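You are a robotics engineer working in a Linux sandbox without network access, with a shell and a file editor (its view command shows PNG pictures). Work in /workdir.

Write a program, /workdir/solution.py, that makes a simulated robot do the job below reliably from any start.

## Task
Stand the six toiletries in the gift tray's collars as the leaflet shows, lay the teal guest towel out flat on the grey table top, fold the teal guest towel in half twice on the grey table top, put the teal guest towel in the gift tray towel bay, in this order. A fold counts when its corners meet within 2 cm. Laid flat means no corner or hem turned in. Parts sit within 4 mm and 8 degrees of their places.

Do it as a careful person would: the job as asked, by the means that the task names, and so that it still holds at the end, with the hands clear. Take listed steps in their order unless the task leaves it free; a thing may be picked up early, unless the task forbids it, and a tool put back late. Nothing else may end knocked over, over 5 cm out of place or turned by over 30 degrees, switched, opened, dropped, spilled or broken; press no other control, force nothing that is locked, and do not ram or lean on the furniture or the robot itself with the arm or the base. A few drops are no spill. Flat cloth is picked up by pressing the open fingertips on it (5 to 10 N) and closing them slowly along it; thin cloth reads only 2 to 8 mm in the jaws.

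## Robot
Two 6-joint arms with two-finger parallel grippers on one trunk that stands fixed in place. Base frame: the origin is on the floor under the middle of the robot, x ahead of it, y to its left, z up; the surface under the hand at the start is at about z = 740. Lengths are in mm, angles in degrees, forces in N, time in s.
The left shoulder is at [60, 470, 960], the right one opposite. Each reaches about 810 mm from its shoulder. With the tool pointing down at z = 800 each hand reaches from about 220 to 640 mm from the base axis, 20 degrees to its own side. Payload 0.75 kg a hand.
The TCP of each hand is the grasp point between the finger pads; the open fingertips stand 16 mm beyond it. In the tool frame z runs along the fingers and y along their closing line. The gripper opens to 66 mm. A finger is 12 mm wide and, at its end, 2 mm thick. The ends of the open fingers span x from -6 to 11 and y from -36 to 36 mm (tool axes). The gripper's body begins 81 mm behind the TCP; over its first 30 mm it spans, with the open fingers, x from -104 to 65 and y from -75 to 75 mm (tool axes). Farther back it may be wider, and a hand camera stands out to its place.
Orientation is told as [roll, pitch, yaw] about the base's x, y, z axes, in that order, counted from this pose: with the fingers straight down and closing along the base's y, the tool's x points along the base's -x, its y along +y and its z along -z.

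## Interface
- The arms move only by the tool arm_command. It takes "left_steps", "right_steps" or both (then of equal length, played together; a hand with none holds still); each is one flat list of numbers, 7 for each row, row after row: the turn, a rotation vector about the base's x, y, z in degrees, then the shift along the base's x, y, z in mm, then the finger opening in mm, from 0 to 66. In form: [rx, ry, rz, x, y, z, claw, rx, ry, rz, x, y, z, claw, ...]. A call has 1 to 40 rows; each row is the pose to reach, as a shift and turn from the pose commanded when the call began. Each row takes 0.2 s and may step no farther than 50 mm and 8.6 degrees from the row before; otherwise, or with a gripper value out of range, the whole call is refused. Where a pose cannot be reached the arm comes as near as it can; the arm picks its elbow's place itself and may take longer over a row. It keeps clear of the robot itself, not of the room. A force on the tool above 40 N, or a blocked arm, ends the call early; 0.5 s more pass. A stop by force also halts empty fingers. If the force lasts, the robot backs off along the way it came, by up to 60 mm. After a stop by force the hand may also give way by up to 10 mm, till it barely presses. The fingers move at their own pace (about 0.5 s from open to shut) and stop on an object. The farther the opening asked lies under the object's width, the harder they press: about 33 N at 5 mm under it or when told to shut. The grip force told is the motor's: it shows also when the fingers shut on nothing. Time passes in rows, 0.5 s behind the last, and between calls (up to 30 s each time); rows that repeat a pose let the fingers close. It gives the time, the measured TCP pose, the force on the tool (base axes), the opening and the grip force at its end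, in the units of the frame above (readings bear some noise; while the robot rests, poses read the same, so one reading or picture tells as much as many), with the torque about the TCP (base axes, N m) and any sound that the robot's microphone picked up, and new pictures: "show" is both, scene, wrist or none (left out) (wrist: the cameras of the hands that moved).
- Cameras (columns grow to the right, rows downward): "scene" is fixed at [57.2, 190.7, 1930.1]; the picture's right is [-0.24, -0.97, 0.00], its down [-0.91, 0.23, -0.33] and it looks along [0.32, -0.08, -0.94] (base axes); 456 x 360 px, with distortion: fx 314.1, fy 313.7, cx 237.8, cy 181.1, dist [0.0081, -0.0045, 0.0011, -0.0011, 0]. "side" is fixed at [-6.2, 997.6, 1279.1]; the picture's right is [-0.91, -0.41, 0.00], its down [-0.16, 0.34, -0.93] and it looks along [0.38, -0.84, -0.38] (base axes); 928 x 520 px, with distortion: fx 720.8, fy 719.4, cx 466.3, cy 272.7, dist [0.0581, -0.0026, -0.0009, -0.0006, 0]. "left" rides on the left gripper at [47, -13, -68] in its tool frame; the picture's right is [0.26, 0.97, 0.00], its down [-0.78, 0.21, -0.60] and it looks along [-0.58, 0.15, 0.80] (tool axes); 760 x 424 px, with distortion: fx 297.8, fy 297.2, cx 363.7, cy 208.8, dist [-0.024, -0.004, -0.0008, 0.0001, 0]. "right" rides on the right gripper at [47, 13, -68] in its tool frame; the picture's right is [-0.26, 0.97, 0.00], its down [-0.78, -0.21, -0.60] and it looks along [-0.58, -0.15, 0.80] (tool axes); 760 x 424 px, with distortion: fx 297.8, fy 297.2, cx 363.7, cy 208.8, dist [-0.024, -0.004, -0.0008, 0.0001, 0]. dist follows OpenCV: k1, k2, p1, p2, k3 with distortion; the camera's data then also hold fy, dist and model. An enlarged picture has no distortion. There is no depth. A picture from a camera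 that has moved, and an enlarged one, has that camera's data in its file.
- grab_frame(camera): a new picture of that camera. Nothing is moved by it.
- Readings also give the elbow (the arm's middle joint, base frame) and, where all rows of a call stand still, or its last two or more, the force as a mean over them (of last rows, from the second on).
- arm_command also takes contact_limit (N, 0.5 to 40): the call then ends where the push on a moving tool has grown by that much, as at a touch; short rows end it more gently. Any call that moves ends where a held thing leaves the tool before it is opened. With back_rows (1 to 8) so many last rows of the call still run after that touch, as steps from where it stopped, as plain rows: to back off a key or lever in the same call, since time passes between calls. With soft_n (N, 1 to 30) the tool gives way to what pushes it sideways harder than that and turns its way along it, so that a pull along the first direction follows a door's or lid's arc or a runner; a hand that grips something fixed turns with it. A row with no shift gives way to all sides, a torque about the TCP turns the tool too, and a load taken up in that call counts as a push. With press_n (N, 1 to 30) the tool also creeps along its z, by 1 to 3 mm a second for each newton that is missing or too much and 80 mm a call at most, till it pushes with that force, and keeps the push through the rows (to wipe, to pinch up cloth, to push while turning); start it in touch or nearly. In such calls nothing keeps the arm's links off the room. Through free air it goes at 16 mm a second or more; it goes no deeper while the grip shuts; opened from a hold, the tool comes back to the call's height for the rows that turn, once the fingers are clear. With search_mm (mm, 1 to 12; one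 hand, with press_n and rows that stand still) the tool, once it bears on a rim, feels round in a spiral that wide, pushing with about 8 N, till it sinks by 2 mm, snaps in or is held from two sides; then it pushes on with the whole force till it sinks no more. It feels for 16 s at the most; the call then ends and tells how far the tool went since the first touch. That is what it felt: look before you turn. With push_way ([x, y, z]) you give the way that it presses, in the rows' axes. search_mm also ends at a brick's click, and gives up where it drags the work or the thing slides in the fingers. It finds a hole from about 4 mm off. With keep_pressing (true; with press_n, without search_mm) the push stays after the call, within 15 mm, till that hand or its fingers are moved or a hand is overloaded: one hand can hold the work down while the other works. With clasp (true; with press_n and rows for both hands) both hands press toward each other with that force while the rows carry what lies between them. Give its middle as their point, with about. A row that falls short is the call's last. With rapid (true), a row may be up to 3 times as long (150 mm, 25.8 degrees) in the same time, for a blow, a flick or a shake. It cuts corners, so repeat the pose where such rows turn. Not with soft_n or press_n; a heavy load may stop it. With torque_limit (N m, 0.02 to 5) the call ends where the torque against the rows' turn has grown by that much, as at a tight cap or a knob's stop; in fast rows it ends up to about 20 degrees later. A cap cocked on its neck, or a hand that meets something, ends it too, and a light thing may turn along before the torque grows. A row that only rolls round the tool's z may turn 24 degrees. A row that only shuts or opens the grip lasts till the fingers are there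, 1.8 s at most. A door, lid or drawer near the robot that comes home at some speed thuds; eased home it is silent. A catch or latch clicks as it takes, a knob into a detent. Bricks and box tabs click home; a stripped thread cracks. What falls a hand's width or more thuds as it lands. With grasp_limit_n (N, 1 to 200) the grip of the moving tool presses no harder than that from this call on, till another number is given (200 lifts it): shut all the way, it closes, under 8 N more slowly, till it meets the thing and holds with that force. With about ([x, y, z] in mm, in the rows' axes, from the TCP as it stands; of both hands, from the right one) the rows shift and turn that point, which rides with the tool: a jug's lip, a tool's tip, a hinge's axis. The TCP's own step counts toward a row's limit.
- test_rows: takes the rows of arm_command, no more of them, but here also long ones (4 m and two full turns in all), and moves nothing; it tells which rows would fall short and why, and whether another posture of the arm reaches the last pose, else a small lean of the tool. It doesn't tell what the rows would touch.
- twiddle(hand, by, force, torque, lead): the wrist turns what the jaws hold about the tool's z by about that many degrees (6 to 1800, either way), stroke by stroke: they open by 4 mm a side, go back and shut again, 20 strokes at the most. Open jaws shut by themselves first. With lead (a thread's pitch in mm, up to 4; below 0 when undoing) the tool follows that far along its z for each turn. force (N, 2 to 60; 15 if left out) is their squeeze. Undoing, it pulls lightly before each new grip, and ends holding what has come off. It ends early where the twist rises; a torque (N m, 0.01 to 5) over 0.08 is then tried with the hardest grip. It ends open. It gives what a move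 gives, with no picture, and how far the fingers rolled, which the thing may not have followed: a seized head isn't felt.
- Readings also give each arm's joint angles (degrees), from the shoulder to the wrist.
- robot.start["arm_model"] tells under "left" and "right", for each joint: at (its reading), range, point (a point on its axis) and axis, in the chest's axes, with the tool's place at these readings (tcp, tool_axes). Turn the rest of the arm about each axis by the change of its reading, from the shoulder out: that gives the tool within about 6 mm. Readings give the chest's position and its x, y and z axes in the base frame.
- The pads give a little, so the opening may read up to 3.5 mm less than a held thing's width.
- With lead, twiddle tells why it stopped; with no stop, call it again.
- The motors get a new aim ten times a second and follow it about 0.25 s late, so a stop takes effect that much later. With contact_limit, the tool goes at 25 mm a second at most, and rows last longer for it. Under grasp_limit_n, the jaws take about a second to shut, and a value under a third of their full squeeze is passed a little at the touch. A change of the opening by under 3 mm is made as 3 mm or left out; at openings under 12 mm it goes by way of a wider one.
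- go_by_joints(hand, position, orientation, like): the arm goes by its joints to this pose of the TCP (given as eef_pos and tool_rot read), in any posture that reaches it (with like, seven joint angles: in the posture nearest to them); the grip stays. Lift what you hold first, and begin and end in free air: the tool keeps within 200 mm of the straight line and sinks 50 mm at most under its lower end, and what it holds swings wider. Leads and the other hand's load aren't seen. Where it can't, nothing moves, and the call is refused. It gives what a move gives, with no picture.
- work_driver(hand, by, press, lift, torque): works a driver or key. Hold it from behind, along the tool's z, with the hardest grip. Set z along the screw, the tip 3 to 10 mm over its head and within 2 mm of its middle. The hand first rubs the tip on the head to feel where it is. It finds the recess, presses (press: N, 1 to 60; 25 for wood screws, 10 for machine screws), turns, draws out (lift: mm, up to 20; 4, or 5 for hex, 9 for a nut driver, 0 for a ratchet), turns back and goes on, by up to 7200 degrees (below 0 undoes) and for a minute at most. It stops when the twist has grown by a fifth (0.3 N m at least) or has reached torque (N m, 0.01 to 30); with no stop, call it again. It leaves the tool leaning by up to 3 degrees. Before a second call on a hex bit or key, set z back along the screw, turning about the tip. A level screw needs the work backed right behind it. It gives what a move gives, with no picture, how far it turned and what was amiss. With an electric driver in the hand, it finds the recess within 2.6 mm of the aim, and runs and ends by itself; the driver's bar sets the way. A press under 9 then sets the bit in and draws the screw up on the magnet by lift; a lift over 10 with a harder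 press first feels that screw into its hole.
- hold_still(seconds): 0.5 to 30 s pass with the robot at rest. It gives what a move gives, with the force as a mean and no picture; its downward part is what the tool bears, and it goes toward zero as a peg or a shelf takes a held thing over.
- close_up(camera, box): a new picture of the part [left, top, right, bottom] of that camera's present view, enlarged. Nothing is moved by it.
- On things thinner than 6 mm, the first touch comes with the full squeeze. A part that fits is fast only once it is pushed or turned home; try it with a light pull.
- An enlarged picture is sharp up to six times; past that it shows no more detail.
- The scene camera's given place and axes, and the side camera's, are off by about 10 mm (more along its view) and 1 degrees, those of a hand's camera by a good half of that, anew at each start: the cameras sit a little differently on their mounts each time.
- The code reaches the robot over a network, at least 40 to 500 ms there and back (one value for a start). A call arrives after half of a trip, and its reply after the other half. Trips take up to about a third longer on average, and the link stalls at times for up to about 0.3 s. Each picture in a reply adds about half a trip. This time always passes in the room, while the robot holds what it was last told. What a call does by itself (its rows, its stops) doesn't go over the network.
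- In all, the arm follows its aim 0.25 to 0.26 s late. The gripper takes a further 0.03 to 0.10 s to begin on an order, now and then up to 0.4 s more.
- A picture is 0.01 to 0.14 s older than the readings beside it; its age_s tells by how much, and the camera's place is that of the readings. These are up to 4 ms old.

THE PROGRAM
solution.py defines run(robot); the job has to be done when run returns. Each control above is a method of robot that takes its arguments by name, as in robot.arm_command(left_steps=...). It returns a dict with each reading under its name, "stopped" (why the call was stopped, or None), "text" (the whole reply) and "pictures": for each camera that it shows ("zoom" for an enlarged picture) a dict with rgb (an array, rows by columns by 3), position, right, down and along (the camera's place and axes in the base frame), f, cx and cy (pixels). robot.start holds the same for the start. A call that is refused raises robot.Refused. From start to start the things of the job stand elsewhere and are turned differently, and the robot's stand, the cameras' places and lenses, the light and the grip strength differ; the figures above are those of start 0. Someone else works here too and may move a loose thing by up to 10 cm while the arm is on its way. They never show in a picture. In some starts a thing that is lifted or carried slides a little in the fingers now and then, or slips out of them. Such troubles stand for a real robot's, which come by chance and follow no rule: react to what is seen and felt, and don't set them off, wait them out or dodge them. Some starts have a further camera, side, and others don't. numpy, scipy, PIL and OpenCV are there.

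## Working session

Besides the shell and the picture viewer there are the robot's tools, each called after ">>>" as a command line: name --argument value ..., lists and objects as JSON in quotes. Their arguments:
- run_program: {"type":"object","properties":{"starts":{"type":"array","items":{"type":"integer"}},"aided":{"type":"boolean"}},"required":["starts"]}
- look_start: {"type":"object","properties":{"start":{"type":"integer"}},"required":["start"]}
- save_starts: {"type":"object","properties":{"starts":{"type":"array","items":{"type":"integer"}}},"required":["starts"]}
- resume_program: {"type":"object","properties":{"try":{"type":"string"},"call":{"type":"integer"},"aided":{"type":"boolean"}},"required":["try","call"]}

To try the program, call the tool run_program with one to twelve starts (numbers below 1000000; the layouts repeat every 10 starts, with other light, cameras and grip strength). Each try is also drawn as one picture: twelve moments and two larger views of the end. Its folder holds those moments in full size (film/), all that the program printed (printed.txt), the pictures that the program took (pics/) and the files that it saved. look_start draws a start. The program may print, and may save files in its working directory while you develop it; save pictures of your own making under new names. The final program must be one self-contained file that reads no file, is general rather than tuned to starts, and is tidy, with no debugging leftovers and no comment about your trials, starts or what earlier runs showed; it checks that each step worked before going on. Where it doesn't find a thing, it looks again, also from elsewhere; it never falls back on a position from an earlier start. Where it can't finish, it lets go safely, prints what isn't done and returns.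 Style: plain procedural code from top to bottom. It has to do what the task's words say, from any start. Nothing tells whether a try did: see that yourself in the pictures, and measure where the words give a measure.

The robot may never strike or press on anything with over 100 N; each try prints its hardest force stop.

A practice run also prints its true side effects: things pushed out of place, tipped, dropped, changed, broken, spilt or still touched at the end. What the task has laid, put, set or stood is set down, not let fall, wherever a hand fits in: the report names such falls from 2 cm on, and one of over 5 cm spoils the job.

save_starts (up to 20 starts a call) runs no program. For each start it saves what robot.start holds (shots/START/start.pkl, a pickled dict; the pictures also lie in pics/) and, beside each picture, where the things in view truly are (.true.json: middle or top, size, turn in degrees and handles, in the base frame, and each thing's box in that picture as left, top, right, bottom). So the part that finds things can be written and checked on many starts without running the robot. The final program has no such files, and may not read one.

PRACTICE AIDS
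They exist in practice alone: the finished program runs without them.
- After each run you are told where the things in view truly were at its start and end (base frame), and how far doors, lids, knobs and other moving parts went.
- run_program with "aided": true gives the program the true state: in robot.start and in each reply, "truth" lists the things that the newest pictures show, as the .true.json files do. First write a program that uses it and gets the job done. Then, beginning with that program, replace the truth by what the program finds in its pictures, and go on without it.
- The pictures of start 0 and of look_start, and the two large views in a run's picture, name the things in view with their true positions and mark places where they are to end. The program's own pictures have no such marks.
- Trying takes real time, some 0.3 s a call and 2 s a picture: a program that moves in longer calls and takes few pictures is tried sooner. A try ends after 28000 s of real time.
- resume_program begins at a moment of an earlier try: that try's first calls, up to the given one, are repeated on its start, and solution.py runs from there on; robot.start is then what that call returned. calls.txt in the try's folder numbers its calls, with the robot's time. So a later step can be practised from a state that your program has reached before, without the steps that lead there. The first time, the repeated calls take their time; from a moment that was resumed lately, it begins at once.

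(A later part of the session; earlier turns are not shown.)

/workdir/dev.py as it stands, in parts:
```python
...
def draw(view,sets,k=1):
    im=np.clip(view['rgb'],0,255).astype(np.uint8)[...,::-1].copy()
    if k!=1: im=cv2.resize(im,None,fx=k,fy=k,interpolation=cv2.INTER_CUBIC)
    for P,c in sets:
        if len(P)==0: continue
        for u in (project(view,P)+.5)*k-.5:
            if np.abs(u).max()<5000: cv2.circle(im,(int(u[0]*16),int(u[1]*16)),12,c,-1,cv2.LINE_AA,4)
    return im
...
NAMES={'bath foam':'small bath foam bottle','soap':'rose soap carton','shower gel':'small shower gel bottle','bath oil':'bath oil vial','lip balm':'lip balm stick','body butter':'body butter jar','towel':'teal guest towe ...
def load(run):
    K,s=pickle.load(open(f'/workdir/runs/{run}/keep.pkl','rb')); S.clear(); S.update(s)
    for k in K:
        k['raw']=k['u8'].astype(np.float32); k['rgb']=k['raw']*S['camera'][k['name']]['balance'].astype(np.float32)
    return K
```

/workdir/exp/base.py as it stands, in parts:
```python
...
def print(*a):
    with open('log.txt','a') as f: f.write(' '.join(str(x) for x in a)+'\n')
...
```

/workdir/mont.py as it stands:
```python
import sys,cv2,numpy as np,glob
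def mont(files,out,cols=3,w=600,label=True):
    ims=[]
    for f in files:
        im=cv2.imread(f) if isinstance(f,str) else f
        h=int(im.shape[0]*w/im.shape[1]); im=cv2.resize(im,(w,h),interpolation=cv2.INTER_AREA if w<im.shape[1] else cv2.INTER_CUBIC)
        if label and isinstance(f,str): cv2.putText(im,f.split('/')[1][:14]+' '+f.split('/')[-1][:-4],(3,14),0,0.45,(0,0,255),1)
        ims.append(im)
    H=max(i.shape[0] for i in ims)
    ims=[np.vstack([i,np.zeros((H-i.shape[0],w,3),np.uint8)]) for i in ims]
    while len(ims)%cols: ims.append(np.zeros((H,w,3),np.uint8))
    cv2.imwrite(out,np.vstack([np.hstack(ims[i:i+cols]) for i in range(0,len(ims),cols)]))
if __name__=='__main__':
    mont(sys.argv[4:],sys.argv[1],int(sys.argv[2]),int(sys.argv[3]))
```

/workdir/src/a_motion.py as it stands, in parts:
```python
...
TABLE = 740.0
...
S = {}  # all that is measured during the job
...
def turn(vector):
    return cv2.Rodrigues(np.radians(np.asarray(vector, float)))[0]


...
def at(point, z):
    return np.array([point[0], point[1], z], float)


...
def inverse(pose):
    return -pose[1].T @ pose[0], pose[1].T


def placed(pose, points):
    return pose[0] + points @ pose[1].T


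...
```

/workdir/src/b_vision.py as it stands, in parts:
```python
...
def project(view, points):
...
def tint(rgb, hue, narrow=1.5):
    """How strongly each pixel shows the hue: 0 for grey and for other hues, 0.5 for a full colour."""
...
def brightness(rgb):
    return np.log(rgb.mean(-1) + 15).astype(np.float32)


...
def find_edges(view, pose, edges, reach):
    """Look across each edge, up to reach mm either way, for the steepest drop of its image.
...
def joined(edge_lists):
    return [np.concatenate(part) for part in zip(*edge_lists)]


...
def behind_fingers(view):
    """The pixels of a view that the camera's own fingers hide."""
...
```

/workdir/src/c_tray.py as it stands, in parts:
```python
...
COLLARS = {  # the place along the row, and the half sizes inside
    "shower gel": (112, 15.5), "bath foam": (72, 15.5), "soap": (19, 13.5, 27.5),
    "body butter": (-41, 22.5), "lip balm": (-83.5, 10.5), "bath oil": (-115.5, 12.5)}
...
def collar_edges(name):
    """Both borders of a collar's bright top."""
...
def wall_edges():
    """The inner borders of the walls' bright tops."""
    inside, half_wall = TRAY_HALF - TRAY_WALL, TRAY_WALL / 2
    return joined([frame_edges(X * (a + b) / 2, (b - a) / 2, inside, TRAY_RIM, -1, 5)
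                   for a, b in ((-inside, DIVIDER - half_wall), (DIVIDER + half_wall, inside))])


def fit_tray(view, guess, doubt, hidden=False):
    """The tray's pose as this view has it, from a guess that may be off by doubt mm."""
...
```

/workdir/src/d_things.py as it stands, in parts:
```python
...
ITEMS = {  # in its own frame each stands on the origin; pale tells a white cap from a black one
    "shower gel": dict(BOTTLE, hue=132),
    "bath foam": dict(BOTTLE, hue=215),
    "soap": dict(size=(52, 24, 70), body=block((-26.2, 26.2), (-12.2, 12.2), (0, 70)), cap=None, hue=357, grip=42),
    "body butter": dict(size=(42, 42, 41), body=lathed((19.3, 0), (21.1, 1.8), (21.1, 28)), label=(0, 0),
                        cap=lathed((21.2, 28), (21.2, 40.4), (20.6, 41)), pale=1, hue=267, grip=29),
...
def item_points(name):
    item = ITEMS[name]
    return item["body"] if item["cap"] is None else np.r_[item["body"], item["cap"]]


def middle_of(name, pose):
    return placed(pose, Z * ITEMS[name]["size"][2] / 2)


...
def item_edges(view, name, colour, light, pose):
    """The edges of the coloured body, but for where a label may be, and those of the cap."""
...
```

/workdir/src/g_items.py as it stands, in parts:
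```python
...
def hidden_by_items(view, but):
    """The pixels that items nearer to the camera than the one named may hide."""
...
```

```bash
cd /workdir/runs && sed -n '/===== body butter/,$p' 009_start0/log.txt | cut -c1-220 | grep -v "settle" | head -90; tail -n 3 009_start0/log.txt
```

```text
===== body butter
#204 t=277 real=353 move<travel<park r n=16 [ 297.6 -490.5 1045.7] F=[-0.2  0.5 -5.9] o=40.0 g=0.1   
#205 t=281 real=356 move<travel<pick l n=13 [636.6 209.9 803.5] F=[-13.    2.7   2.6] o=66.1 g=0.1   
#206 close_up left look<examine<pick<pack
   fit body butter examine share=0.87 step=[-0.3  0.6  2.   0.5 -0.3 -0.8] mid=[660.2 193.  759.5] tilt=0.4 true=[664. 196. 760.   5.   0.]
#208 t=283 real=360 move<pick<pack l n=4 [662.5 193.2 773.6] F=[-14.9   5.5   3.5] o=66.1 g=0.0   
#210 grab_frame left look<pick<pack
   fit body butter pick share=0.77 step=[-0.1  0.2  2.6 -0.7  0.2 -0.1] mid=[659.6 193.3 759.4] tilt=0.2 true=[664. 196. 760.   5.   0.]
#211 t=287 real=364 set_claws<pick<pack l n=7 [663.2 190.1 769.2] F=[-11.2   4.9   3.6] o=40.9 g=32.9   
#212 t=288 real=366 move<pick<pack l n=2 [662.1 191.5 795.3] F=[ 2.5  0.3 -5.7] o=40.9 g=32.8   
#213 t=293 real=373 move<travel<carry l n=22 [236.7  73.  817.1] F=[ 1.6 -1.2  3.2] o=40.9 g=33.2   
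#214 grab_frame left look<set_down<pack
   fit body butter feel_grip share=0.92 step=[-0.2  0.3 -0.7  0.1 -0.5  0.1] mid=[239.2  76.5 807.2] tilt=1.8 true=[243.  76. 808. -70.   2.]
#216 t=296 real=378 move<set_down<pack l n=5 [232.9  71.3 769.2] F=[ 2.1 -0.1  4.1] o=40.9 g=33.0   
#217 t=298 real=380 set_claws<let_go<set_down<pack l n=4 [233.1  71.4 768.3] F=[0.3 0.6 3.1] o=58.0 g=0.0   
#218 t=299 real=382 move<let_go<set_down l n=3 [246.   92.6 818.3] F=[ 4.5 -5.6 -5.4] o=58.0 g=0.1   
#219 t=303 real=386 move<travel<overview l n=17 [ 244.8  325.9 1076.2] F=[ 0.7 -1.2 -5.2] o=58.0 g=0.0   
#220 grab_frame left look<overview<pack
#221 t=307 real=390 move<travel<pick r n=15 [229.   50.  809.1] F=[ -3.  -11.3   1.5] o=66.1 g=0.2   
#222 close_up right look<examine<pick<pack
   fit body butter examine share=0.62 step=[-0.1  0.   1.  -2.6 -2.6 -2.7] mid=[232.8  72.4 757.8] tilt=0.1 true=[239.  75. 760. -69.   0.]
#224 t=309 real=394 move<pick<pack r n=4 [231.4  65.7 792.6] F=[ -3.1 -11.4   2.6] o=66.1 g=0.0   
#229 close_up right look<pick<pack
   fit body butter pick share=0.56 step=[ 0.2 -0.2  0.5  0.1  0.1  0. ] mid=[232.9  72.3 757.8] tilt=0.2 true=[239.  75. 760. -69.   0.]
#230 t=314 real=399 set_claws<pick<pack r n=7 [230.2  68.7 793.1] F=[-0.4 -0.7  2.2] o=0.0 g=24.8   
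#231 t=315 real=400 move<pick<pack r n=2 [230.8  66.  822.4] F=[ 0.7 -0.1 -5.5] o=0.0 g=25.2   
#232 t=317 real=401 set_claws<still_holding<pick<pack r n=2 [229.5  66.6 824.4] F=[-0.3 -1.7 -4.2] o=65.5 g=0.1   
#233 t=320 real=403 move<travel<park r n=15 [ 296.5 -484.8 1050.2] F=[-4.8  0.6 -4.8] o=65.5 g=0.1   
#234 t=321 real=404 move<travel<overview l n=1 [ 240.3  329.4 1067.1] F=[ 5.2 -5.3  4.7] o=58.0 g=0.0   
#235 grab_frame left look<overview<search_item<pack
#236 t=324 real=407 move<travel<pick l n=9 [247.   91.7 823.4] F=[-4.6  8.4  0.9] o=66.1 g=0.0   
#237 close_up left look<examine<pick<pack
   fit body butter examine share=0.07 step=[ 0.1 -0.2  2.9 -0.5  1.3 -0. ] mid=[243.9  87.9 762.9] tilt=89.9 true=[239.  75. 760. -69.   0.]
#238 grab_frame left look<examine<pick<pack
#239 t=325 real=410 move<travel<pick l n=1 [248.1  85.2 827.7] F=[ 2.4 -0.8 -3.8] o=66.1 g=0.1   
#240 close_up left look<examine<pick<pack
   fit body butter examine share=0.11 step=[-0.4  1.2 -6.3 -3.   6.2 -0.1] mid=[242.6  89.7 762.4] tilt=91.5 true=[239.  75. 760. -69.   0.]
#241 grab_frame left look<examine<pick<pack
#242 t=326 real=413 move<travel<pick l n=1 [246.4  87.2 828.6] F=[ 7.4 -8.8 -3.9] o=66.1 g=0.1   
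#243 close_up left look<examine<pick<pack
   fit body butter examine share=0.08 step=[ 0.3 -0.5  1.8 -1.8  4.1 -0. ] mid=[242.7  90.2 763.1] tilt=89.6 true=[239.  75. 760. -69.   0.]
#244 grab_frame left look<examine<pick<pack
#245 t=327 real=416 move<travel<pick l n=1 [247.8  87.  829.9] F=[-5.7  7.4  1.1] o=66.1 g=0.0   
#246 close_up left look<examine<pick<pack
   fit body butter examine share=0.09 step=[ 0.1 -0.2  1.6 -1.8  3.9 -0.1] mid=[242.8  90.  762.9] tilt=89.9 true=[239.  75. 760. -69.   0.]
#247 grab_frame left look<examine<pick<pack
#248 t=330 real=420 move<travel<overview l n=9 [ 241.5  324.7 1077.7] F=[-1.1 -0.6 -4.8] o=66.1 g=0.1   
#249 grab_frame left look<overview<search_item<pack
#250 t=333 real=423 move<travel<pick l n=10 [245.9  92.4 823.7] F=[-5.2  6.5  0.8] o=66.1 g=0.1   
#251 close_up left look<examine<pick<pack
   fit body butter examine share=0.07 step=[ 0.1 -0.1 -3.9 -2.4  4.5 -0.1] mid=[242.7  89.2 762.2] tilt=89.9 true=[239.  75. 760. -69.   0.]
#252 grab_frame left look<examine<pick<pack
#253 t=334 real=426 move<travel<pick l n=1 [246.4  86.1 828.6] F=[-2.6  0.8 -5. ] o=66.1 g=0.2   
#254 close_up left look<examine<pick<pack
   fit body butter examine share=0.07 step=[-0.1 -0.  -3.5 -3.   5.3  0. ] mid=[242.1  90.1 762.2] tilt=90.1 true=[239.  75. 760. -69.   0.]
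#255 grab_frame left look<examine<pick<pack
#256 t=335 real=428 move<travel<pick l n=1 [245.9  87.5 827.4] F=[ 4.1 -7.6 -2.6] o=66.1 g=0.0   
#257 close_up left look<examine<pick<pack
   fit body butter examine share=0.08 step=[ 0.2 -0.6 -4.2 -2.7  5.4  0.1] mid=[242.5  90.1 762.5] tilt=89.4 true=[239.  75. 760. -69.   0.]
#258 grab_frame left look<examine<pick<pack
#259 t=336 real=431 move<travel<pick l n=1 [247.9  87.6 829.2] F=[-0.8  0.  -5.5] o=66.1 g=0.1   
#260 close_up left look<examine<pick<pack
   fit body butter examine share=0.07 step=[-0.1  0.  -3.3 -2.9  5.1  0. ] mid=[242.1  90.  762.2] tilt=90.1 true=[239.  75. 760. -69.   0.]
#261 grab_frame left look<examine<pick<pack
#262 t=339 real=435 move<travel<overview l n=10 [ 243.   325.6 1076.4] F=[-1.3 -0.7 -5.4] o=66.1 g=0.0   
#263 grab_frame left look<overview<search_item<pack
#264 t=342 real=438 move<travel<pick l n=9 [246.7  91.  825.2] F=[-4.6  7.1  1.5] o=66.1 g=0.0   
#265 close_up left look<examine<pick<pack
   fit body butter examine share=0.09 step=[ 0.4 -1.1  4.  -0.9  3.2 -0. ] mid=[243.3  89.1 762.3] tilt=89.2 true=[239.  75. 760. -69.   0.]
#266 grab_frame left look<examine<pick<pack
#267 t=343 real=441 move<travel<pick l n=1 [247.7  85.2 828.3] F=[-4.7  5.6  1.5] o=66.1 g=0.0   
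#268 close_up left look<examine<pick<pack
   fit body butter examine share=0.09 step=[ 0.4 -1.   3.8 -1.2  4.2  0.2] mid=[243.   90.1 762.4] tilt=89.4 true=[239.  75. 760. -69.   0.]
#269 grab_frame left look<examine<pick<pack
#270 t=344 real=444 move<travel<pick l n=1 [245.7  85.3 826.6] F=[  5.3 -10.6  -3.9] o=66.1 g=0.0   
#271 close_up left look<examine<pick<pack
   fit body butter examine share=0.09 step=[ 0.   0.2  4.9 -1.8  4.7 -0.1] mid=[242.2  90.9 761.7] tilt=90.6 true=[239.  75. 760. -69.   0.]
#272 grab_frame left look<examine<pick<pack
#273 t=345 real=446 move<travel<pick l n=1 [247.9  85.3 830.4] F=[ 1.3 -2.5 -5.4] o=66.1 g=0.0   
#274 close_up left look<examine<pick<pack
   fit body butter examine share=0.09 step=[ 0.3 -0.5  4.  -1.5  4.5  0. ] mid=[242.7  90.4 762.1] tilt=89.9 true=[239.  75. 760. -69.   0.]
#275 grab_frame left look<examine<pick<pack
#276 t=348 real=450 move<travel<overview l n=9 [ 242.5  326.2 1076.3] F=[-0.7 -1.9 -5.5] o=66.1 g=0.0   
#277 grab_frame left look<overview<search_item<pack
#278 t=350 real=453 move<travel<park l n=5 [ 295.3  490.  1037.3] F=[ 0.7 -2.   4. ] o=66.1 g=0.0   
#279 t=351 real=455 move<travel<overview r n=5 [ 240.6 -329.5 1069.2] F=[-5.3 -3.7 -5.4] o=65.5 g=0.1   
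#280 grab_frame right look<overview<search_item<pack
#281 t=353 real=458 move<travel<overview l n=5 [ 242.3  329.6 1071. ] F=[-3.2  4.1 -5.8] o=66.1 g=0.1   
#282 grab_frame left look<overview<pack
#283 t=359 real=463 move<travel<pick r n=25 [227.9  56.3 820.1] F=[ -2.5 -16.4   1.6] o=65.5 g=0.1   
<run_path>.GiveUp: the body butter could not be stood in its collar

END 434
```

```bash
cd /workdir/runs && sed -n '/===== bath oil/,$p' 009_start7/log.txt | cut -c1-220 | grep -v "settle" | head -50; tail -n 3 009_start7/log.txt; grep -n "=====\|^packed\|^END" 009_start*/log.txt | cut -c1-200
```

```text
<run_path>.GiveUp: the lip balm could not be stood in its collar

END 575
009_start0/log.txt:59:===== shower gel
009_start0/log.txt:165:packed shower gel (array([ 0.9,  0.6, -0.2, -0.1,  2.4,  1. ]), np.float64(0.5703125)) [ 460. -296.  789.   -9.    0.]
009_start0/log.txt:166:===== bath foam
009_start0/log.txt:217:packed bath foam (array([ 0.5, -0.1, -0.1, -0.2,  2.9,  0.9]), np.float64(0.5968992248062015)) [ 460. -337.  789. -122.    0.]
009_start0/log.txt:218:===== soap
009_start0/log.txt:263:packed soap (array([-1.5,  0.4, -1.2, -0. , -1.9,  1. ]), np.float64(0.7908163265306123)) [ 462. -389.  781.   91.    0.]
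009_start0/log.txt:264:===== body butter
009_start0/log.txt:540:    log('=====',n); pack(n); log('packed',n,S['debug'],tpose(n))
009_start0/log.txt:546:END 434
009_start4/log.txt:59:===== shower gel
009_start4/log.txt:86:packed shower gel (array([ 0.5,  0.9, -0. , -0.5,  0.6,  0.8]), np.float64(0.5348837209302325)) [ 466. -300.  789.   10.    0.]
009_start4/log.txt:87:===== bath foam
009_start4/log.txt:160:packed bath foam (array([-3.4, -0.5, -0.2,  0.6, -0.3,  0.8]), np.float64(0.359375)) [ 465. -352.  796.  -81.   19.]
009_start4/log.txt:161:===== soap
009_start4/log.txt:286:packed soap (array([-0.5,  0.5, -0.3, -0.3, -1.6,  1.1]), np.float64(0.8061224489795918)) [ 457. -392.  781.  -89.    0.]
009_start4/log.txt:287:===== body butter
009_start4/log.txt:335:packed body butter (array([ 0.7, -0.9, -0. ,  1. , -1. ,  1.7]), np.float64(0.375)) [ 458. -452.  766.   56.    0.]
009_start4/log.txt:336:===== lip balm
009_start4/log.txt:386:packed lip balm (array([-0.1,  0.1, -0. ,  0.2, -2.1,  2.3]), np.float64(0.3700787401574803)) [ 458. -495.  779.  -20.    0.]
009_start4/log.txt:387:===== bath oil
009_start4/log.txt:432:packed bath oil (array([ 0.8, -0.2, -0. ,  0.2,  1.1,  0.5]), np.float64(0.4787234042553192)) [ 458. -525.  778.  141.    0.]
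009_start4/log.txt:434:END 330
009_start7/log.txt:59:===== shower gel
009_start7/log.txt:104:packed shower gel (array([ 1.3, -0. ,  0.2, -0.7,  1.4,  1.1]), np.float64(0.5748031496062992)) [ 513. -248.  789.  172.    0.]
009_start7/log.txt:105:===== bath foam
009_start7/log.txt:140:packed bath foam (array([ 1. , -0. ,  0.1,  0.9,  1.9,  0.6]), np.float64(0.6141732283464567)) [ 515. -286.  789. -111.    0.]
009_start7/log.txt:141:===== soap
009_start7/log.txt:193:packed soap (array([-0.9, -0.1, -0.4, -0.2,  1.5, -0.3]), np.float64(0.8214285714285714)) [ 514. -339.  781.   90.    0.]
009_start7/log.txt:194:===== body butter
009_start7/log.txt:246:packed body butter (array([ 0.5, -0.7,  0.2,  0.6, -0.8,  1.9]), np.float64(0.39864864864864863)) [ 513. -400.  766. -104.    0.]
009_start7/log.txt:247:===== lip balm
009_start7/log.txt:688:    log('=====',n); pack(n); log('packed',n,S['debug'],tpose(n))
009_start7/log.txt:694:END 575
009_start9/log.txt:59:===== shower gel
009_start9/log.txt:88:packed shower gel (array([-0.1,  0.9, -0.1, -1.5,  0.3,  1.3]), np.float64(0.5891472868217055)) [ 514. -348.  789.  -70.    0.]
009_start9/log.txt:89:===== bath foam
009_start9/log.txt:174:packed bath foam (array([ 2. , -0.5,  0. ,  0.7, -3.1,  1.4]), np.float64(0.5859375)) [ 509. -400.  789.   30.    0.]
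009_start9/log.txt:175:===== soap
009_start9/log.txt:219:packed soap (array([-1. ,  0.3, -0.4, -0.4, -0.4,  1.6]), np.float64(0.7806122448979592)) [ 508. -452.  781.   89.    0.]
009_start9/log.txt:220:===== body butter
009_start9/log.txt:248:packed body butter (array([ 0.7, -1.5,  0.4, -0.2, -0.8,  2.4]), np.float64(0.38666666666666666)) [ 507. -513.  766.  172.    0.]
009_start9/log.txt:249:===== lip balm
009_start9/log.txt:286:packed lip balm (array([ 0.9,  1.1,  0.2, -0.4, -1.2,  2.4]), np.float64(0.376)) [ 508. -556.  779. -165.    0.]
009_start9/log.txt:287:===== bath oil
009_start9/log.txt:412:packed bath oil (array([ 0.4, -1. ,  0. ,  1.1,  0.1,  0.5]), np.float64(0.4574468085106383)) [ 507. -587.  778.  161.    0.]
009_start9/log.txt:414:END 312
```

```bash
cd /workdir/runs && sed -n '87,160p' 009_start4/log.txt | cut -c1-200 | sed -n '22,80p'; echo; sed -n '247,300p' 009_start7/log.txt | cut -c1-200 | grep -v settle
```

```text
#85 close_up right look<examine<pick<pack
   fit bath foam examine share=0.85 step=[-0.8 -0.3  1.9  7.1  3.1 -1.7] mid=[278.9 -41.3 781.3] tilt=0.9 true=[ 264.  -41.  783. -105.    0.]
#86 t=133 real=152 move<settle<pick<pack r n=2 [267.4 -57.1 839.3] F=[-4.8 -9.6  0.4] o=54.6 g=0.0   
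#87 t=134 real=154 move<pick<pack r n=5 [279.8 -39.8 782.3] F=[-3.2 -8.7  2. ] o=54.6 g=0.1   
#88 close_up right look<pick<pack
   fit bath foam pick share=0.73 step=[-0.6  0.4 -1.  -0.4 -0.5 -0.5] mid=[278.7 -41.3 780.8] tilt=1.4 true=[ 264.  -41.  783. -105.    0.]
#89 t=137 real=157 set_claws<pick<pack r n=7 [281.6 -38.1 782.6] F=[-1.4 -2.8  3.1] o=26.6 g=32.5   
#90 t=138 real=159 move<pick<pack r n=2 [279.4 -39.7 814.5] F=[-1.3 -0.9 -6.7] o=26.6 g=32.2   
#91 t=142 real=164 move<travel<carry r n=17 [ 471.7 -334.8  837.8] F=[2.3 0.5 3.5] o=26.6 g=32.1   
#92 grab_frame right look<insert<pack
   tray share=0.99 step=[ 0.3  0.  -0.1 -0.4 -0.3 -0.7] at=[ 370.9 -415.5  737.9] [-0.1 -0.5 -0.8]
#93 t=144 real=166 move<settle<insert<pack r n=3 [ 472.5 -338.6  814.7] F=[1.8 0.5 2.7] o=26.6 g=32.0   
#94 grab_frame right look<insert<pack
   fit bath foam feel_grip share=0.54 step=[-0.4  1.8 -0.3 -1.2  2.5 -0.5] mid=[ 472.6 -341.   812.4] tilt=1.4 true=[ 467. -338.  813.  -76.    0.]
   tray share=0.93 step=[ 0.2  0.1  0.2  0.2 -0.6 -0. ] at=[ 371.1 -416.2  737.9] [ 0.1 -0.4 -0.6]
#95 t=145 real=169 move<settle<insert<pack r n=1 [ 471.5 -342.8  812.5] F=[10.7  3.6 -4.5] o=26.6 g=32.6   
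#96 t=146 real=170 move<settle<insert<pack r n=1 [ 472.6 -342.6  814.4] F=[10.8  1.9 -4.2] o=26.6 g=32.1   
#97 t=148 real=172 move<insert<pack r n=7 [ 477.3 -340.   807.6] F=[-5.7 -1.2 27. ] o=26.6 g=32.3   
#98 t=149 real=173 move<insert<pack r n=2 [ 475.4 -343.   807.8] F=[-2.5  0.6  1.5] o=26.6 g=32.2   
#99 t=150 real=174 move<settle<insert<pack r n=1 [ 468.5 -343.2  807.1] F=[10.   2.9 -3.6] o=26.6 g=32.2   
#100 t=150 real=176 move<settle<insert<pack r n=1 [ 469.4 -345.5  811.8] F=[ 3.   1.8 -4.5] o=26.6 g=32.6   
#101 t=151 real=177 move<settle<insert<pack r n=1 [ 471.9 -344.3  813. ] F=[-1.5 -0.9 -6.3] o=26.6 g=32.4   
#102 close_up right look<insert<pack
   fit bath foam feel_grip share=0.55 step=[ 0.3 -0.8  0.1  1.3  2.7 -0. ] mid=[ 472.8 -344.2  810.7] tilt=1.1 true=[ 466. -344.  812.  -77.    2.]
   tray share=0.91 step=[ 0.2 -0.  -0.3 -2.4 -2.3 -0.4] at=[ 368.7 -418.4  737.5] [ 0.3 -0.4 -0.9]
#103 t=153 real=179 move<settle<insert<pack r n=1 [ 469.2 -347.2  815. ] F=[ 8.1  2.5 -4.9] o=26.6 g=32.2   
#104 t=154 real=180 move<settle<insert<pack r n=1 [ 470.3 -347.3  816.4] F=[-10.3  -0.4   1.9] o=26.6 g=32.7   
#105 t=154 real=181 move<settle<insert<pack r n=1 [ 470.7 -349.9  814. ] F=[2.  0.8 2.8] o=26.6 g=32.6   
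#106 t=155 real=182 move<settle<insert<pack r n=1 [ 469.8 -349.7  814.3] F=[-10.6  -3.    1.5] o=26.6 g=32.2   
#107 t=156 real=183 move<settle<insert<pack r n=1 [ 470.2 -348.   813.6] F=[10.6  1.1 -3.8] o=26.6 g=32.4   
#108 t=158 real=185 move<insert<pack r n=6 [ 468.9 -334.3  798.2] F=[1.2 2.2 3.4] o=26.6 g=31.4   
#109 t=159 real=187 move<insert<pack r n=3 [ 469.1 -360.9  804.2] F=[-1.3  0.8 -6.6] o=26.6 g=32.0   
#110 t=160 real=188 move<settle<insert<pack r n=2 [ 471.  -349.   815.3] F=[-1.9 -1.6 -5.9] o=26.6 g=32.0   
#111 close_up right look<insert<pack
   fit bath foam feel_grip share=0.36 step=[-0.8 -2.1 -0.   2.1 -0.8  1.4] mid=[ 472.4 -349.1  814.2] tilt=2.5 true=[ 465. -350.  816.  -81.   20.]
   tray share=0.37 step=[ 0.5 -0.1 -2.1 -3.   2.9 -0.7] at=[ 365.7 -415.5  736.9] [ 0.7 -0.5 -3. ]
#112 t=162 real=190 move<settle<insert<pack r n=1 [ 470.4 -348.4  814.9] F=[11.2  1.5 -4.3] o=26.6 g=32.2   
#113 t=164 real=193 move<insert<pack r n=7 [ 474.4 -347.7  807.8] F=[-11.   -3.3  27.1] o=26.6 g=32.6   
#114 t=165 real=194 move<insert<pack r n=2 [ 471.3 -349.2  807.4] F=[-2.9 -2.2 -0.9] o=26.6 g=32.3   
#115 t=165 real=196 move<settle<insert<pack r n=1 [ 465.9 -349.9  806.3] F=[ 8.6  1.9 -2.8] o=26.6 g=31.7   
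#116 t=166 real=197 move<settle<insert<pack r n=1 [ 467.  -348.3  810.6] F=[-1.  -0.7 -6.4] o=26.6 g=32.8   
#117 t=167 real=198 move<settle<insert<pack r n=1 [ 470.6 -347.6  814.5] F=[-1.6  0.2 -6.3] o=26.6 g=32.3   
#118 close_up right look<insert<pack
   fit bath foam feel_grip share=0.37 step=[-0.9 -1.5  0.   2.4  0.7  1.8] mid=[ 472.8 -346.1  813.9] tilt=2.3 true=[ 466. -349.  816.  -80.   20.]
   tray share=0.40 step=[ 0.4 -0.1 -2.4 -2.8  5.1  0.1] at=[ 365.9 -413.4  737.6] [ 0.7 -0.5 -3.4]
#119 t=168 real=201 move<settle<insert<pack r n=1 [ 470.2 -348.4  814.3] F=[10.5  2.1 -3.8] o=26.6 g=31.6   
#120 t=170 real=204 move<insert<pack r n=7 [ 470.5 -351.1  794.9] F=[-1.  -2.  10.3] o=26.6 g=32.5   
#121 t=172 real=206 set_claws<let_go<insert<pack r n=4 [ 470.  -350.8  791.6] F=[1.1 0.  3.7] o=43.5 g=0.1   
#122 t=173 real=207 move<let_go<insert r n=4 [ 470.3 -370.   849.2] F=[-0.3  0.2 -7.2] o=43.5 g=0.0   
#123 close_up right look<in_collar<pack
   tray share=0.46 step=[ 0.1 -0.2 -2.2 -1.7  1.7  0.3] at=[ 367.  -416.7  737.8] [ 0.3 -0.6 -3.1]
   fit bath foam in_collar share=0.36 step=[-3.4 -0.5 -0.2  0.6 -0.3  0.8] mid=[ 472.  -348.3  789. ] tilt=3.3 true=[ 465. -352.  796.  -81.   19.]
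packed bath foam (array([-3.4, -0.5, -0.2,  0.6, -0.3,  0.8]), np.float64(0.359375)) [ 465. -352.  796.  -81.   19.]

===== lip balm
#190 t=329 real=376 move<travel<overview l n=1 [ 303.1  329.2 1067.4] F=[ 8.1 -4.3  4.7] o=57.8 g=0.1   
#191 grab_frame left look<overview<pack
#192 t=334 real=383 move<travel<pick r n=17 [393.1  68.1 815.4] F=[1.7 1.5 3.1] o=45.1 g=0.0   
#193 close_up right look<examine<pick<pack
   fit lip balm examine share=0.92 step=[-0.3 -0.1 10.7  4.8 -1.4 -0.8] mid=[405.9  87.8 772.3] tilt=0.3 true=[ 403.   89.  773. -122.    0.]
#194 t=336 real=385 move<travel<pick r n=1 [398.2  68.2 816. ] F=[ 4.6  8.  -1.9] o=45.1 g=0.1   
#195 close_up right look<examine<pick<pack
   fit lip balm examine share=0.93 step=[ 0.  -0.1 -8.9  0.2 -0.4  0.4] mid=[406.1  87.5 772.7] tilt=0.3 true=[ 403.   89.  773. -122.    0.]
#197 t=339 real=389 move<pick<pack r n=3 [406.8  91.  787.1] F=[ -7.1 -14.6   2.2] o=45.1 g=0.1   
#198 grab_frame right look<pick<pack
   fit lip balm pick share=0.84 step=[-0.1  0.  -7.2  0.2  0.3 -0.7] mid=[406.4  87.9 772. ] tilt=0.4 true=[ 403.   89.  773. -122.    0.]
#199 t=342 real=393 set_claws<pick<pack r n=7 [406.1  91.9 787. ] F=[ -7.8 -13.6   3.5] o=16.6 g=31.3   
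#200 t=344 real=395 move<pick<pack r n=2 [405.7  92.1 814.2] F=[ 1.2 -0.6 -6.2] o=16.6 g=30.8   
#201 t=349 real=401 move<travel<carry r n=24 [ 512.4 -435.8  854.9] F=[ 0.9 -0.4  4.1] o=16.6 g=31.2   
#202 grab_frame right look<insert<pack
   tray share=0.80 step=[ 0.2  0.3  0.1 -0.  -5.7  0.7] at=[ 412.2 -364.1  741. ] [ 0.1  0.5 -0.1]
#206 grab_frame right look<insert<pack
   fit lip balm feel_grip share=0.55 step=[-0.9  0.5  0.   0.2 -0.7 -0.2] mid=[ 514.1 -448.6  803.1] tilt=1.4 true=[ 514. -448.  802.  -92.    1.]
   tray share=0.74 step=[ 0.  -0.1  0.  -0.1  1.3  0.1] at=[ 412.  -362.8  741.1] [ 0.2  0.4 -0.1]
#208 t=358 real=413 move<insert<pack r n=7 [ 513.3 -441.1  796.8] F=[1.  0.6 3. ] o=16.6 g=31.1   
#209 t=360 real=414 set_claws<let_go<insert<pack r n=4 [ 513.1 -442.1  795.5] F=[-0.1  1.1  2.9] o=33.4 g=0.1   
#210 t=361 real=415 move<let_go<insert r n=2 [ 513.4 -464.5  825.5] F=[-0.8  0.9 -5.8] o=33.4 g=0.0   
#211 grab_frame right look<in_collar<pack
   tray share=0.94 step=[-0.3  0.2 -0.1  0.2  3.   0. ] at=[ 412.2 -359.8  741.1] [-0.1  0.6 -0.2]
   fit lip balm in_collar share=0.34 step=[ 1.9  0.4 -0.1 -0.6 -4.1  5.9] mid=[ 513.4 -448.8  785.2] tilt=2.0 true=[ 513. -444.  779.  -92.    0.]
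#212 t=363 real=418 move<travel<overview l n=1 [ 302.2  328.8 1070.9] F=[-1.9  0.  -5.4] o=57.8 g=0.0   
#213 grab_frame left look<overview<pack
#214 t=365 real=421 move<travel<pick r n=3 [ 514.3 -460.4  830.2] F=[13.3 -1.8 -3.2] o=44.4 g=0.0   
#215 close_up right look<examine<pick<pack
   fit lip balm examine share=0.40 step=[-0.1  0.2 -2.9 -0.4  0.6 -0.4] mid=[ 513.4 -443.9  781. ] tilt=0.5 true=[ 513. -444.  779.  -92.    0.]
#216 grab_frame right look<examine<pick<pack
#217 t=368 real=426 move<travel<pick r n=1 [ 513.  -460.5  830.3] F=[ 9.4 -1.2 -3.7] o=44.4 g=0.1   
#218 close_up right look<examine<pick<pack
   fit lip balm examine share=0.37 step=[-0.1  0.1 -1.6 -0.4 -0.1  0.2] mid=[ 513.1 -444.   781.2] tilt=0.6 true=[ 513. -444.  779.  -92.    0.]
#219 grab_frame right look<examine<pick<pack
#220 t=371 real=430 move<travel<pick r n=1 [ 513.7 -461.2  832.7] F=[-11.2   2.    0.8] o=44.4 g=0.1   
#221 close_up right look<examine<pick<pack
   fit lip balm examine share=0.40 step=[-0.1  0.1  1.5  0.2 -0.1 -0.3] mid=[ 513.3 -444.   780.9] tilt=0.6 true=[ 513. -444.  779.  -92.    0.]
#222 grab_frame right look<examine<pick<pack
#223 t=374 real=434 move<travel<pick r n=1 [ 513.9 -460.9  830.1] F=[ 1.7 -1.6  2.3] o=44.4 g=0.1   
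#224 close_up right look<examine<pick<pack
   fit lip balm examine share=0.38 step=[-0.1 -0.  -2.2  0.  -0.1 -0.1] mid=[ 513.3 -444.1  780.8] tilt=0.6 true=[ 513. -444.  779.  -92.    0.]
#225 grab_frame right look<examine<pick<pack
#226 t=380 real=440 move<travel<park r n=16 [ 298.3 -489.3 1046.2] F=[ 0.  -1.6 -5.5] o=44.4 g=0.0   
#227 t=381 real=441 move<travel<overview l n=1 [ 301.9  329.3 1068.1] F=[ 6.4 -2.   3.6] o=57.8 g=0.0   
#228 grab_frame left look<overview<search_item<pack
#229 t=383 real=444 move<travel<park l n=5 [ 294.8  487.8 1040.2] F=[ 5.8 -0.3  4.1] o=57.8 g=0.0   
#230 t=385 real=445 move<travel<overview r n=5 [ 302.8 -328.6 1064.8] F=[-6.  -5.  -5.9] o=44.4 g=0.1   
```

```bash
cd /workdir && cat > t20.py <<'E'
exec(open('dev.py').read())
ims=[]
for run,ns in (('009_start7',(206,211)),('009_start4',(102,111,123)),('009_start0',(237,))):
    K=load(run)
    for k in K:
        if k['n'] in ns:
            P=placed(k['fit'],item_points(k['item'])[::2]); T=placed(k['tray'],joined([wall_edges()]+[collar_edges(n) for n in COLLARS])[0])
            im=draw(k,[(P,(0,0,255)),(T,(0,255,0))]); cv2.putText(im,f"{run} {k['n']} {k['tag']}",(5,20),0,.6,(255,255,255),2); ims.append(im)
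mont(ims,'v/a.png',2,760)
E
python3 t20.py
```

```text
(no output)
```

View /workdir/v/a.png

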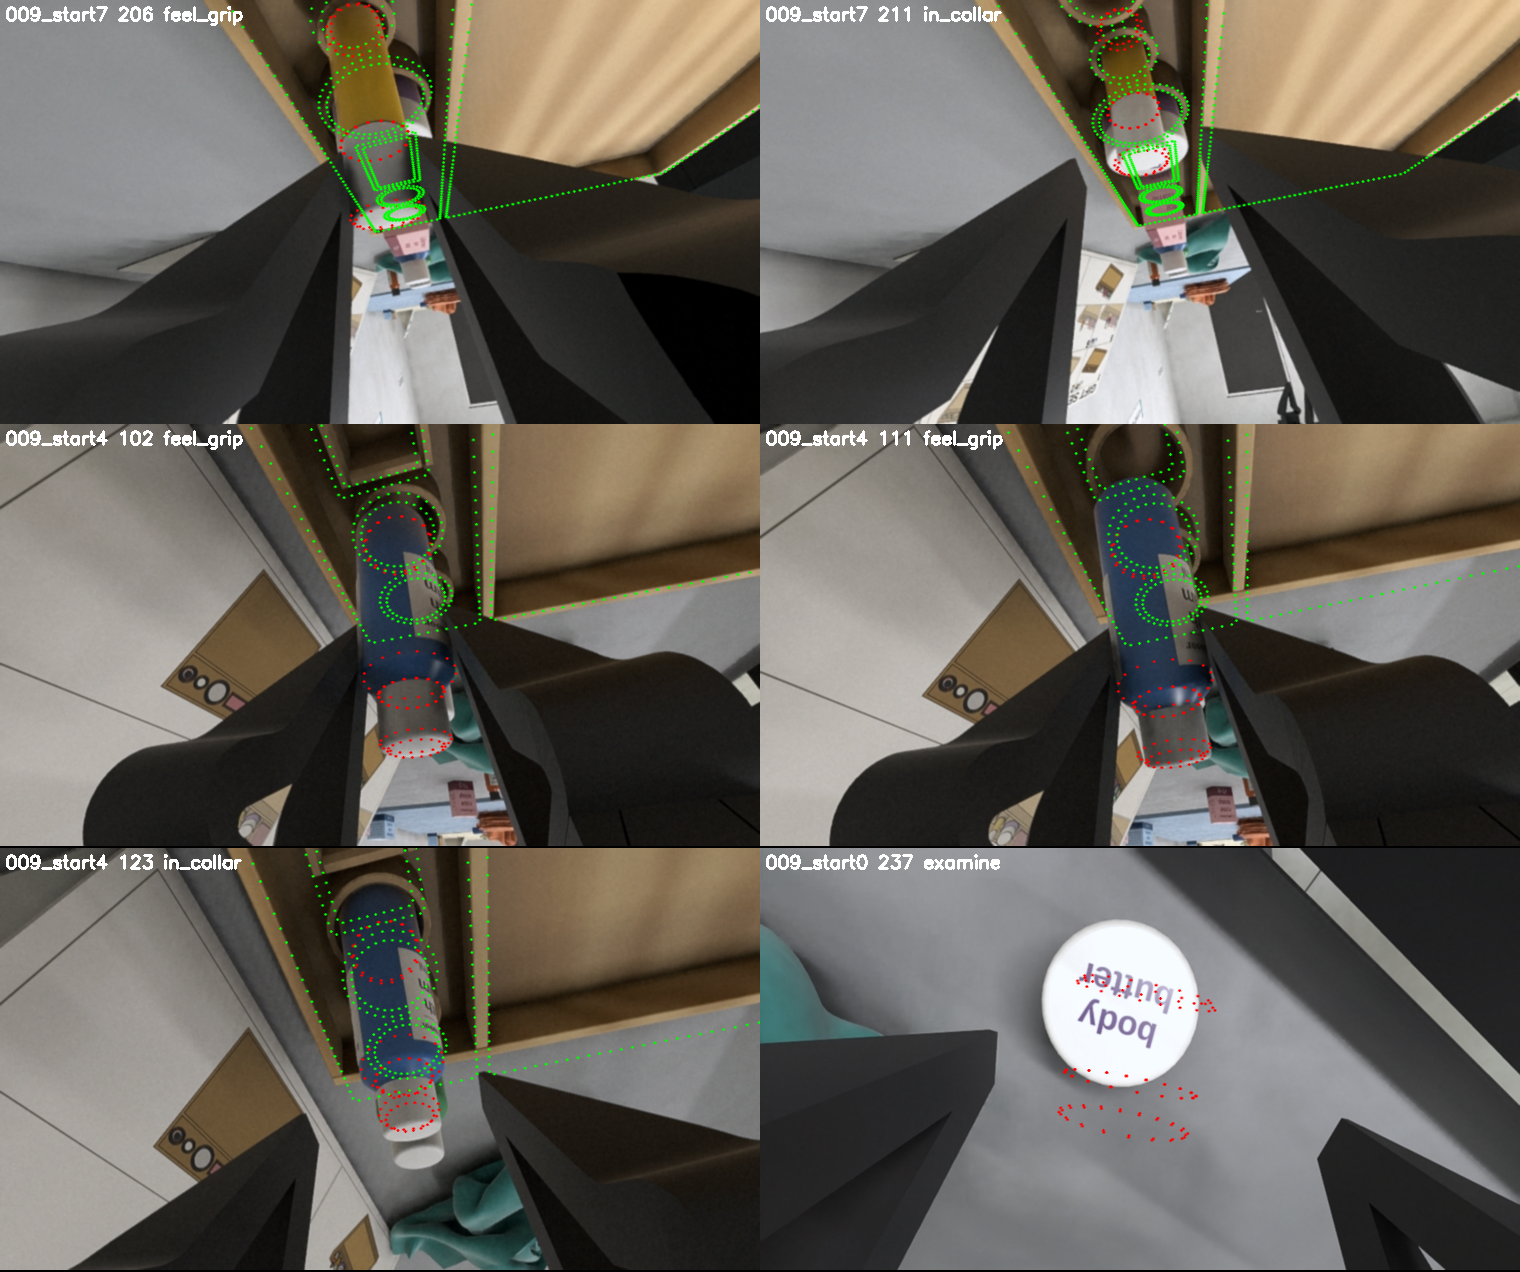

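```bash
cd /workdir && cat > t21.py <<'E'
exec(open('dev.py').read())
for run in ('009_start0','009_start4','009_start7','009_start9'):
    K=load(run); last=None
    for k in K:
        if k['tag']=='feel_grip' and k['name']=='right' and k['item']!=last and k['fit'][0][1]<-200:
            last=n=k['item']; T=k['truth']; tt=T[NAMES['tray']]; it=T[NAMES[n]]
            S['tray']=k['tray']; S['item']=k['items']; S['held']=k['held']
            tp=(at(tt['centre'],TABLE),turn(Z*(tt['yaw']+90)))
            want=placed(inverse(tp),np.array(it['centre']))
            hid=hidden_by_items(k,None); p,sh,f=fit_tray(k,k['tray'],3,hid)
            sd=np.sqrt(np.diag(np.linalg.inv(f+1e-3*np.eye(6))))
            print(run[-6:],k['n'],f'{n:12}','guess',placed(inverse(k['tray']),middle_of(n,k['guess']))-want,'guess/newtray',placed(inverse(p),middle_of(n,k['guess']))-want,'fit',placed(inverse(p),middle_of(n,k['fit']))-want,round(k['share'],2),round(sh,2),sd[3:],it['tilt'])
E
python3 t21.py
```

```text
start0 76 shower gel   guess [ 0.36 -0.95  6.3 ] guess/newtray [ 0.58 -0.3   5.91] fit [0.14 1.8  0.48] 0.29 0.92 [0.35 0.38 0.73] 1
start0 158 bath foam    guess [ 0.1  -1.18  0.63] guess/newtray [ 0.08 -0.14  0.6 ] fit [0.85 3.44 0.68] 0.4 0.93 [0.17 0.23 0.43] 1
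start0 198 soap         guess [0.36 3.18 3.97] guess/newtray [0.55 3.05 3.89] fit [-0.9   1.41  1.23] 0.91 0.88 [0.08 0.25 0.27] 0
start4 61 shower gel   guess [-2.15  1.27  1.93] guess/newtray [-1.29  2.37  1.6 ] fit [-0.36  1.95  0.55] 0.39 0.92 [0.26 0.32 0.69] 0
start4 94 bath foam    guess [-1.72  0.08  1.26] guess/newtray [-1.83  0.63  1.17] fit [-1.72  3.35  0.61] 0.54 0.94 [0.15 0.22 0.42] 0
start4 152 soap         guess [ -1.79 -17.72   0.75] guess/newtray [ -1.48 -16.24   0.08] fit [ -0.68 -15.25   0.93] 0.98 0.47 [0.49 0.47 2.53] 0
start4 250 body butter  guess [-1.06  1.32  0.91] guess/newtray [-0.76  1.57  0.8 ] fit [0.03 0.93 0.89] 0.3 0.83 [0.06 0.16 0.13] 0
start4 283 lip balm     guess [-0.9   1.67  2.01] guess/newtray [-0.68  1.92  1.71] fit [-0.26  1.46  1.35] 0.41 0.83 [0.05 0.14 0.08] 1
start4 324 bath oil     guess [-1.07  1.29  2.25] guess/newtray [-0.55  1.52  1.45] fit [ 0.3  -0.26  1.72] 0.62 0.73 [0.07 0.13 0.08] 1
start7 78 shower gel   guess [-0.73 -0.92  1.07] guess/newtray [-0.86 -0.91  0.84] fit [-0.39  1.13  0.99] 0.39 0.93 [0.54 0.53 1.19] 1
start7 97 bath foam    guess [-0.48 -1.76  0.18] guess/newtray [-0.26 -1.81  0.68] fit [-1.41  3.78 -0.25] 0.49 0.91 [0.3  0.48 0.82] 1
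start7 140 soap         guess [-0.5  -0.59  0.01] guess/newtray [-0.83 -0.87 -0.15] fit [-0.55 -1.29 -0.22] 1.02 1.0 [0.21 3.52 1.08] 1
start7 184 body butter  guess [-1.26 -1.3   1.37] guess/newtray [-1.24 -0.9   0.99] fit [-1.07 -0.48  0.95] 0.37 0.94 [0.1  0.15 0.5 ] 1
start7 206 lip balm     guess [-1.77  5.05  1.39] guess/newtray [-1.56  4.24  1.17] fit [-1.14  4.03  0.97] 0.55 0.74 [0.13 0.42 0.12] 1
start9 64 shower gel   guess [ 0.2  -0.75  1.53] guess/newtray [-0.12  0.45  0.96] fit [-0.94  2.63  0.75] 0.29 0.93 [0.33 0.36 0.56] 0
start9 100 bath foam    guess [0.39 0.12 2.1 ] guess/newtray [0.38 0.8  1.83] fit [1.31 5.6  0.68] 0.61 0.95 [0.17 0.26 0.44] 0
start9 161 soap         guess [-0.37  0.03  1.73] guess/newtray [-0.23  0.66  1.2 ] fit [-1.13  0.17  1.26] 0.72 0.77 [0.11 0.17 0.4 ] 1
start9 182 body butter  guess [ 0.15 -0.73  1.84] guess/newtray [ 0.05 -0.39  1.76] fit [-0.65  0.12  1.69] 0.29 0.79 [0.06 0.16 0.13] 0
start9 202 lip balm     guess [-0.69 -0.44  1.52] guess/newtray [-0.58 -0.12  1.75] fit [-1.67 -0.43  1.66] 0.35 0.75 [0.07 0.14 0.09] 0
start9 306 bath oil     guess [-0.25 -1.1   0.33] guess/newtray [-0.43 -2.04  0.43] fit [-1.43 -3.14  0.94] 0.68 0.7 [0.17 0.22 0.12] 0
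```

```bash
cd /workdir && cat > t22.py <<'E'
exec(open('dev.py').read())
ims=[]
for run,ns in (('009_start9',(64,100,161,182,202,306)),('009_start7',(78,97,184))):
    K=load(run)
    for k in K:
        if k['n'] in ns and k['tag']=='feel_grip':
            n=k['item']; blind=np.where(behind_fingers(k),np.nan,0).astype(np.float32)
            colour,light=tint(k['rgb'],ITEMS[n]['hue'],2.0)+blind,brightness(k['rgb'])+blind
            E=item_edges(k,n,colour,light,k['guess'])
            pts,tg,nm,seen=find_edges(k,k['guess'],E,2)
            kk=dict(k,rgb=(k['rgb']/255)**.7*255)
            im=draw(kk,[(placed(k['guess'],e[2]),(0,0,255)) for e in E],2)
            for u in tg: cv2.circle(im,(int((u[0]+.5)*32-8),int((u[1]+.5)*32-8)),14,(0,255,0),-1,cv2.LINE_AA,4)
            c=int(project(k,middle_of(n,k['guess']))[0]*2); im=im[:720,c-220:c+220]
            cv2.putText(im,f"{run} {k['n']}",(5,20),0,.6,(255,255,255),2); ims.append(im)
mont(ims[:8],'v/a.png',4,440)
E
python3 t22.py
```

```text
(no output)
```

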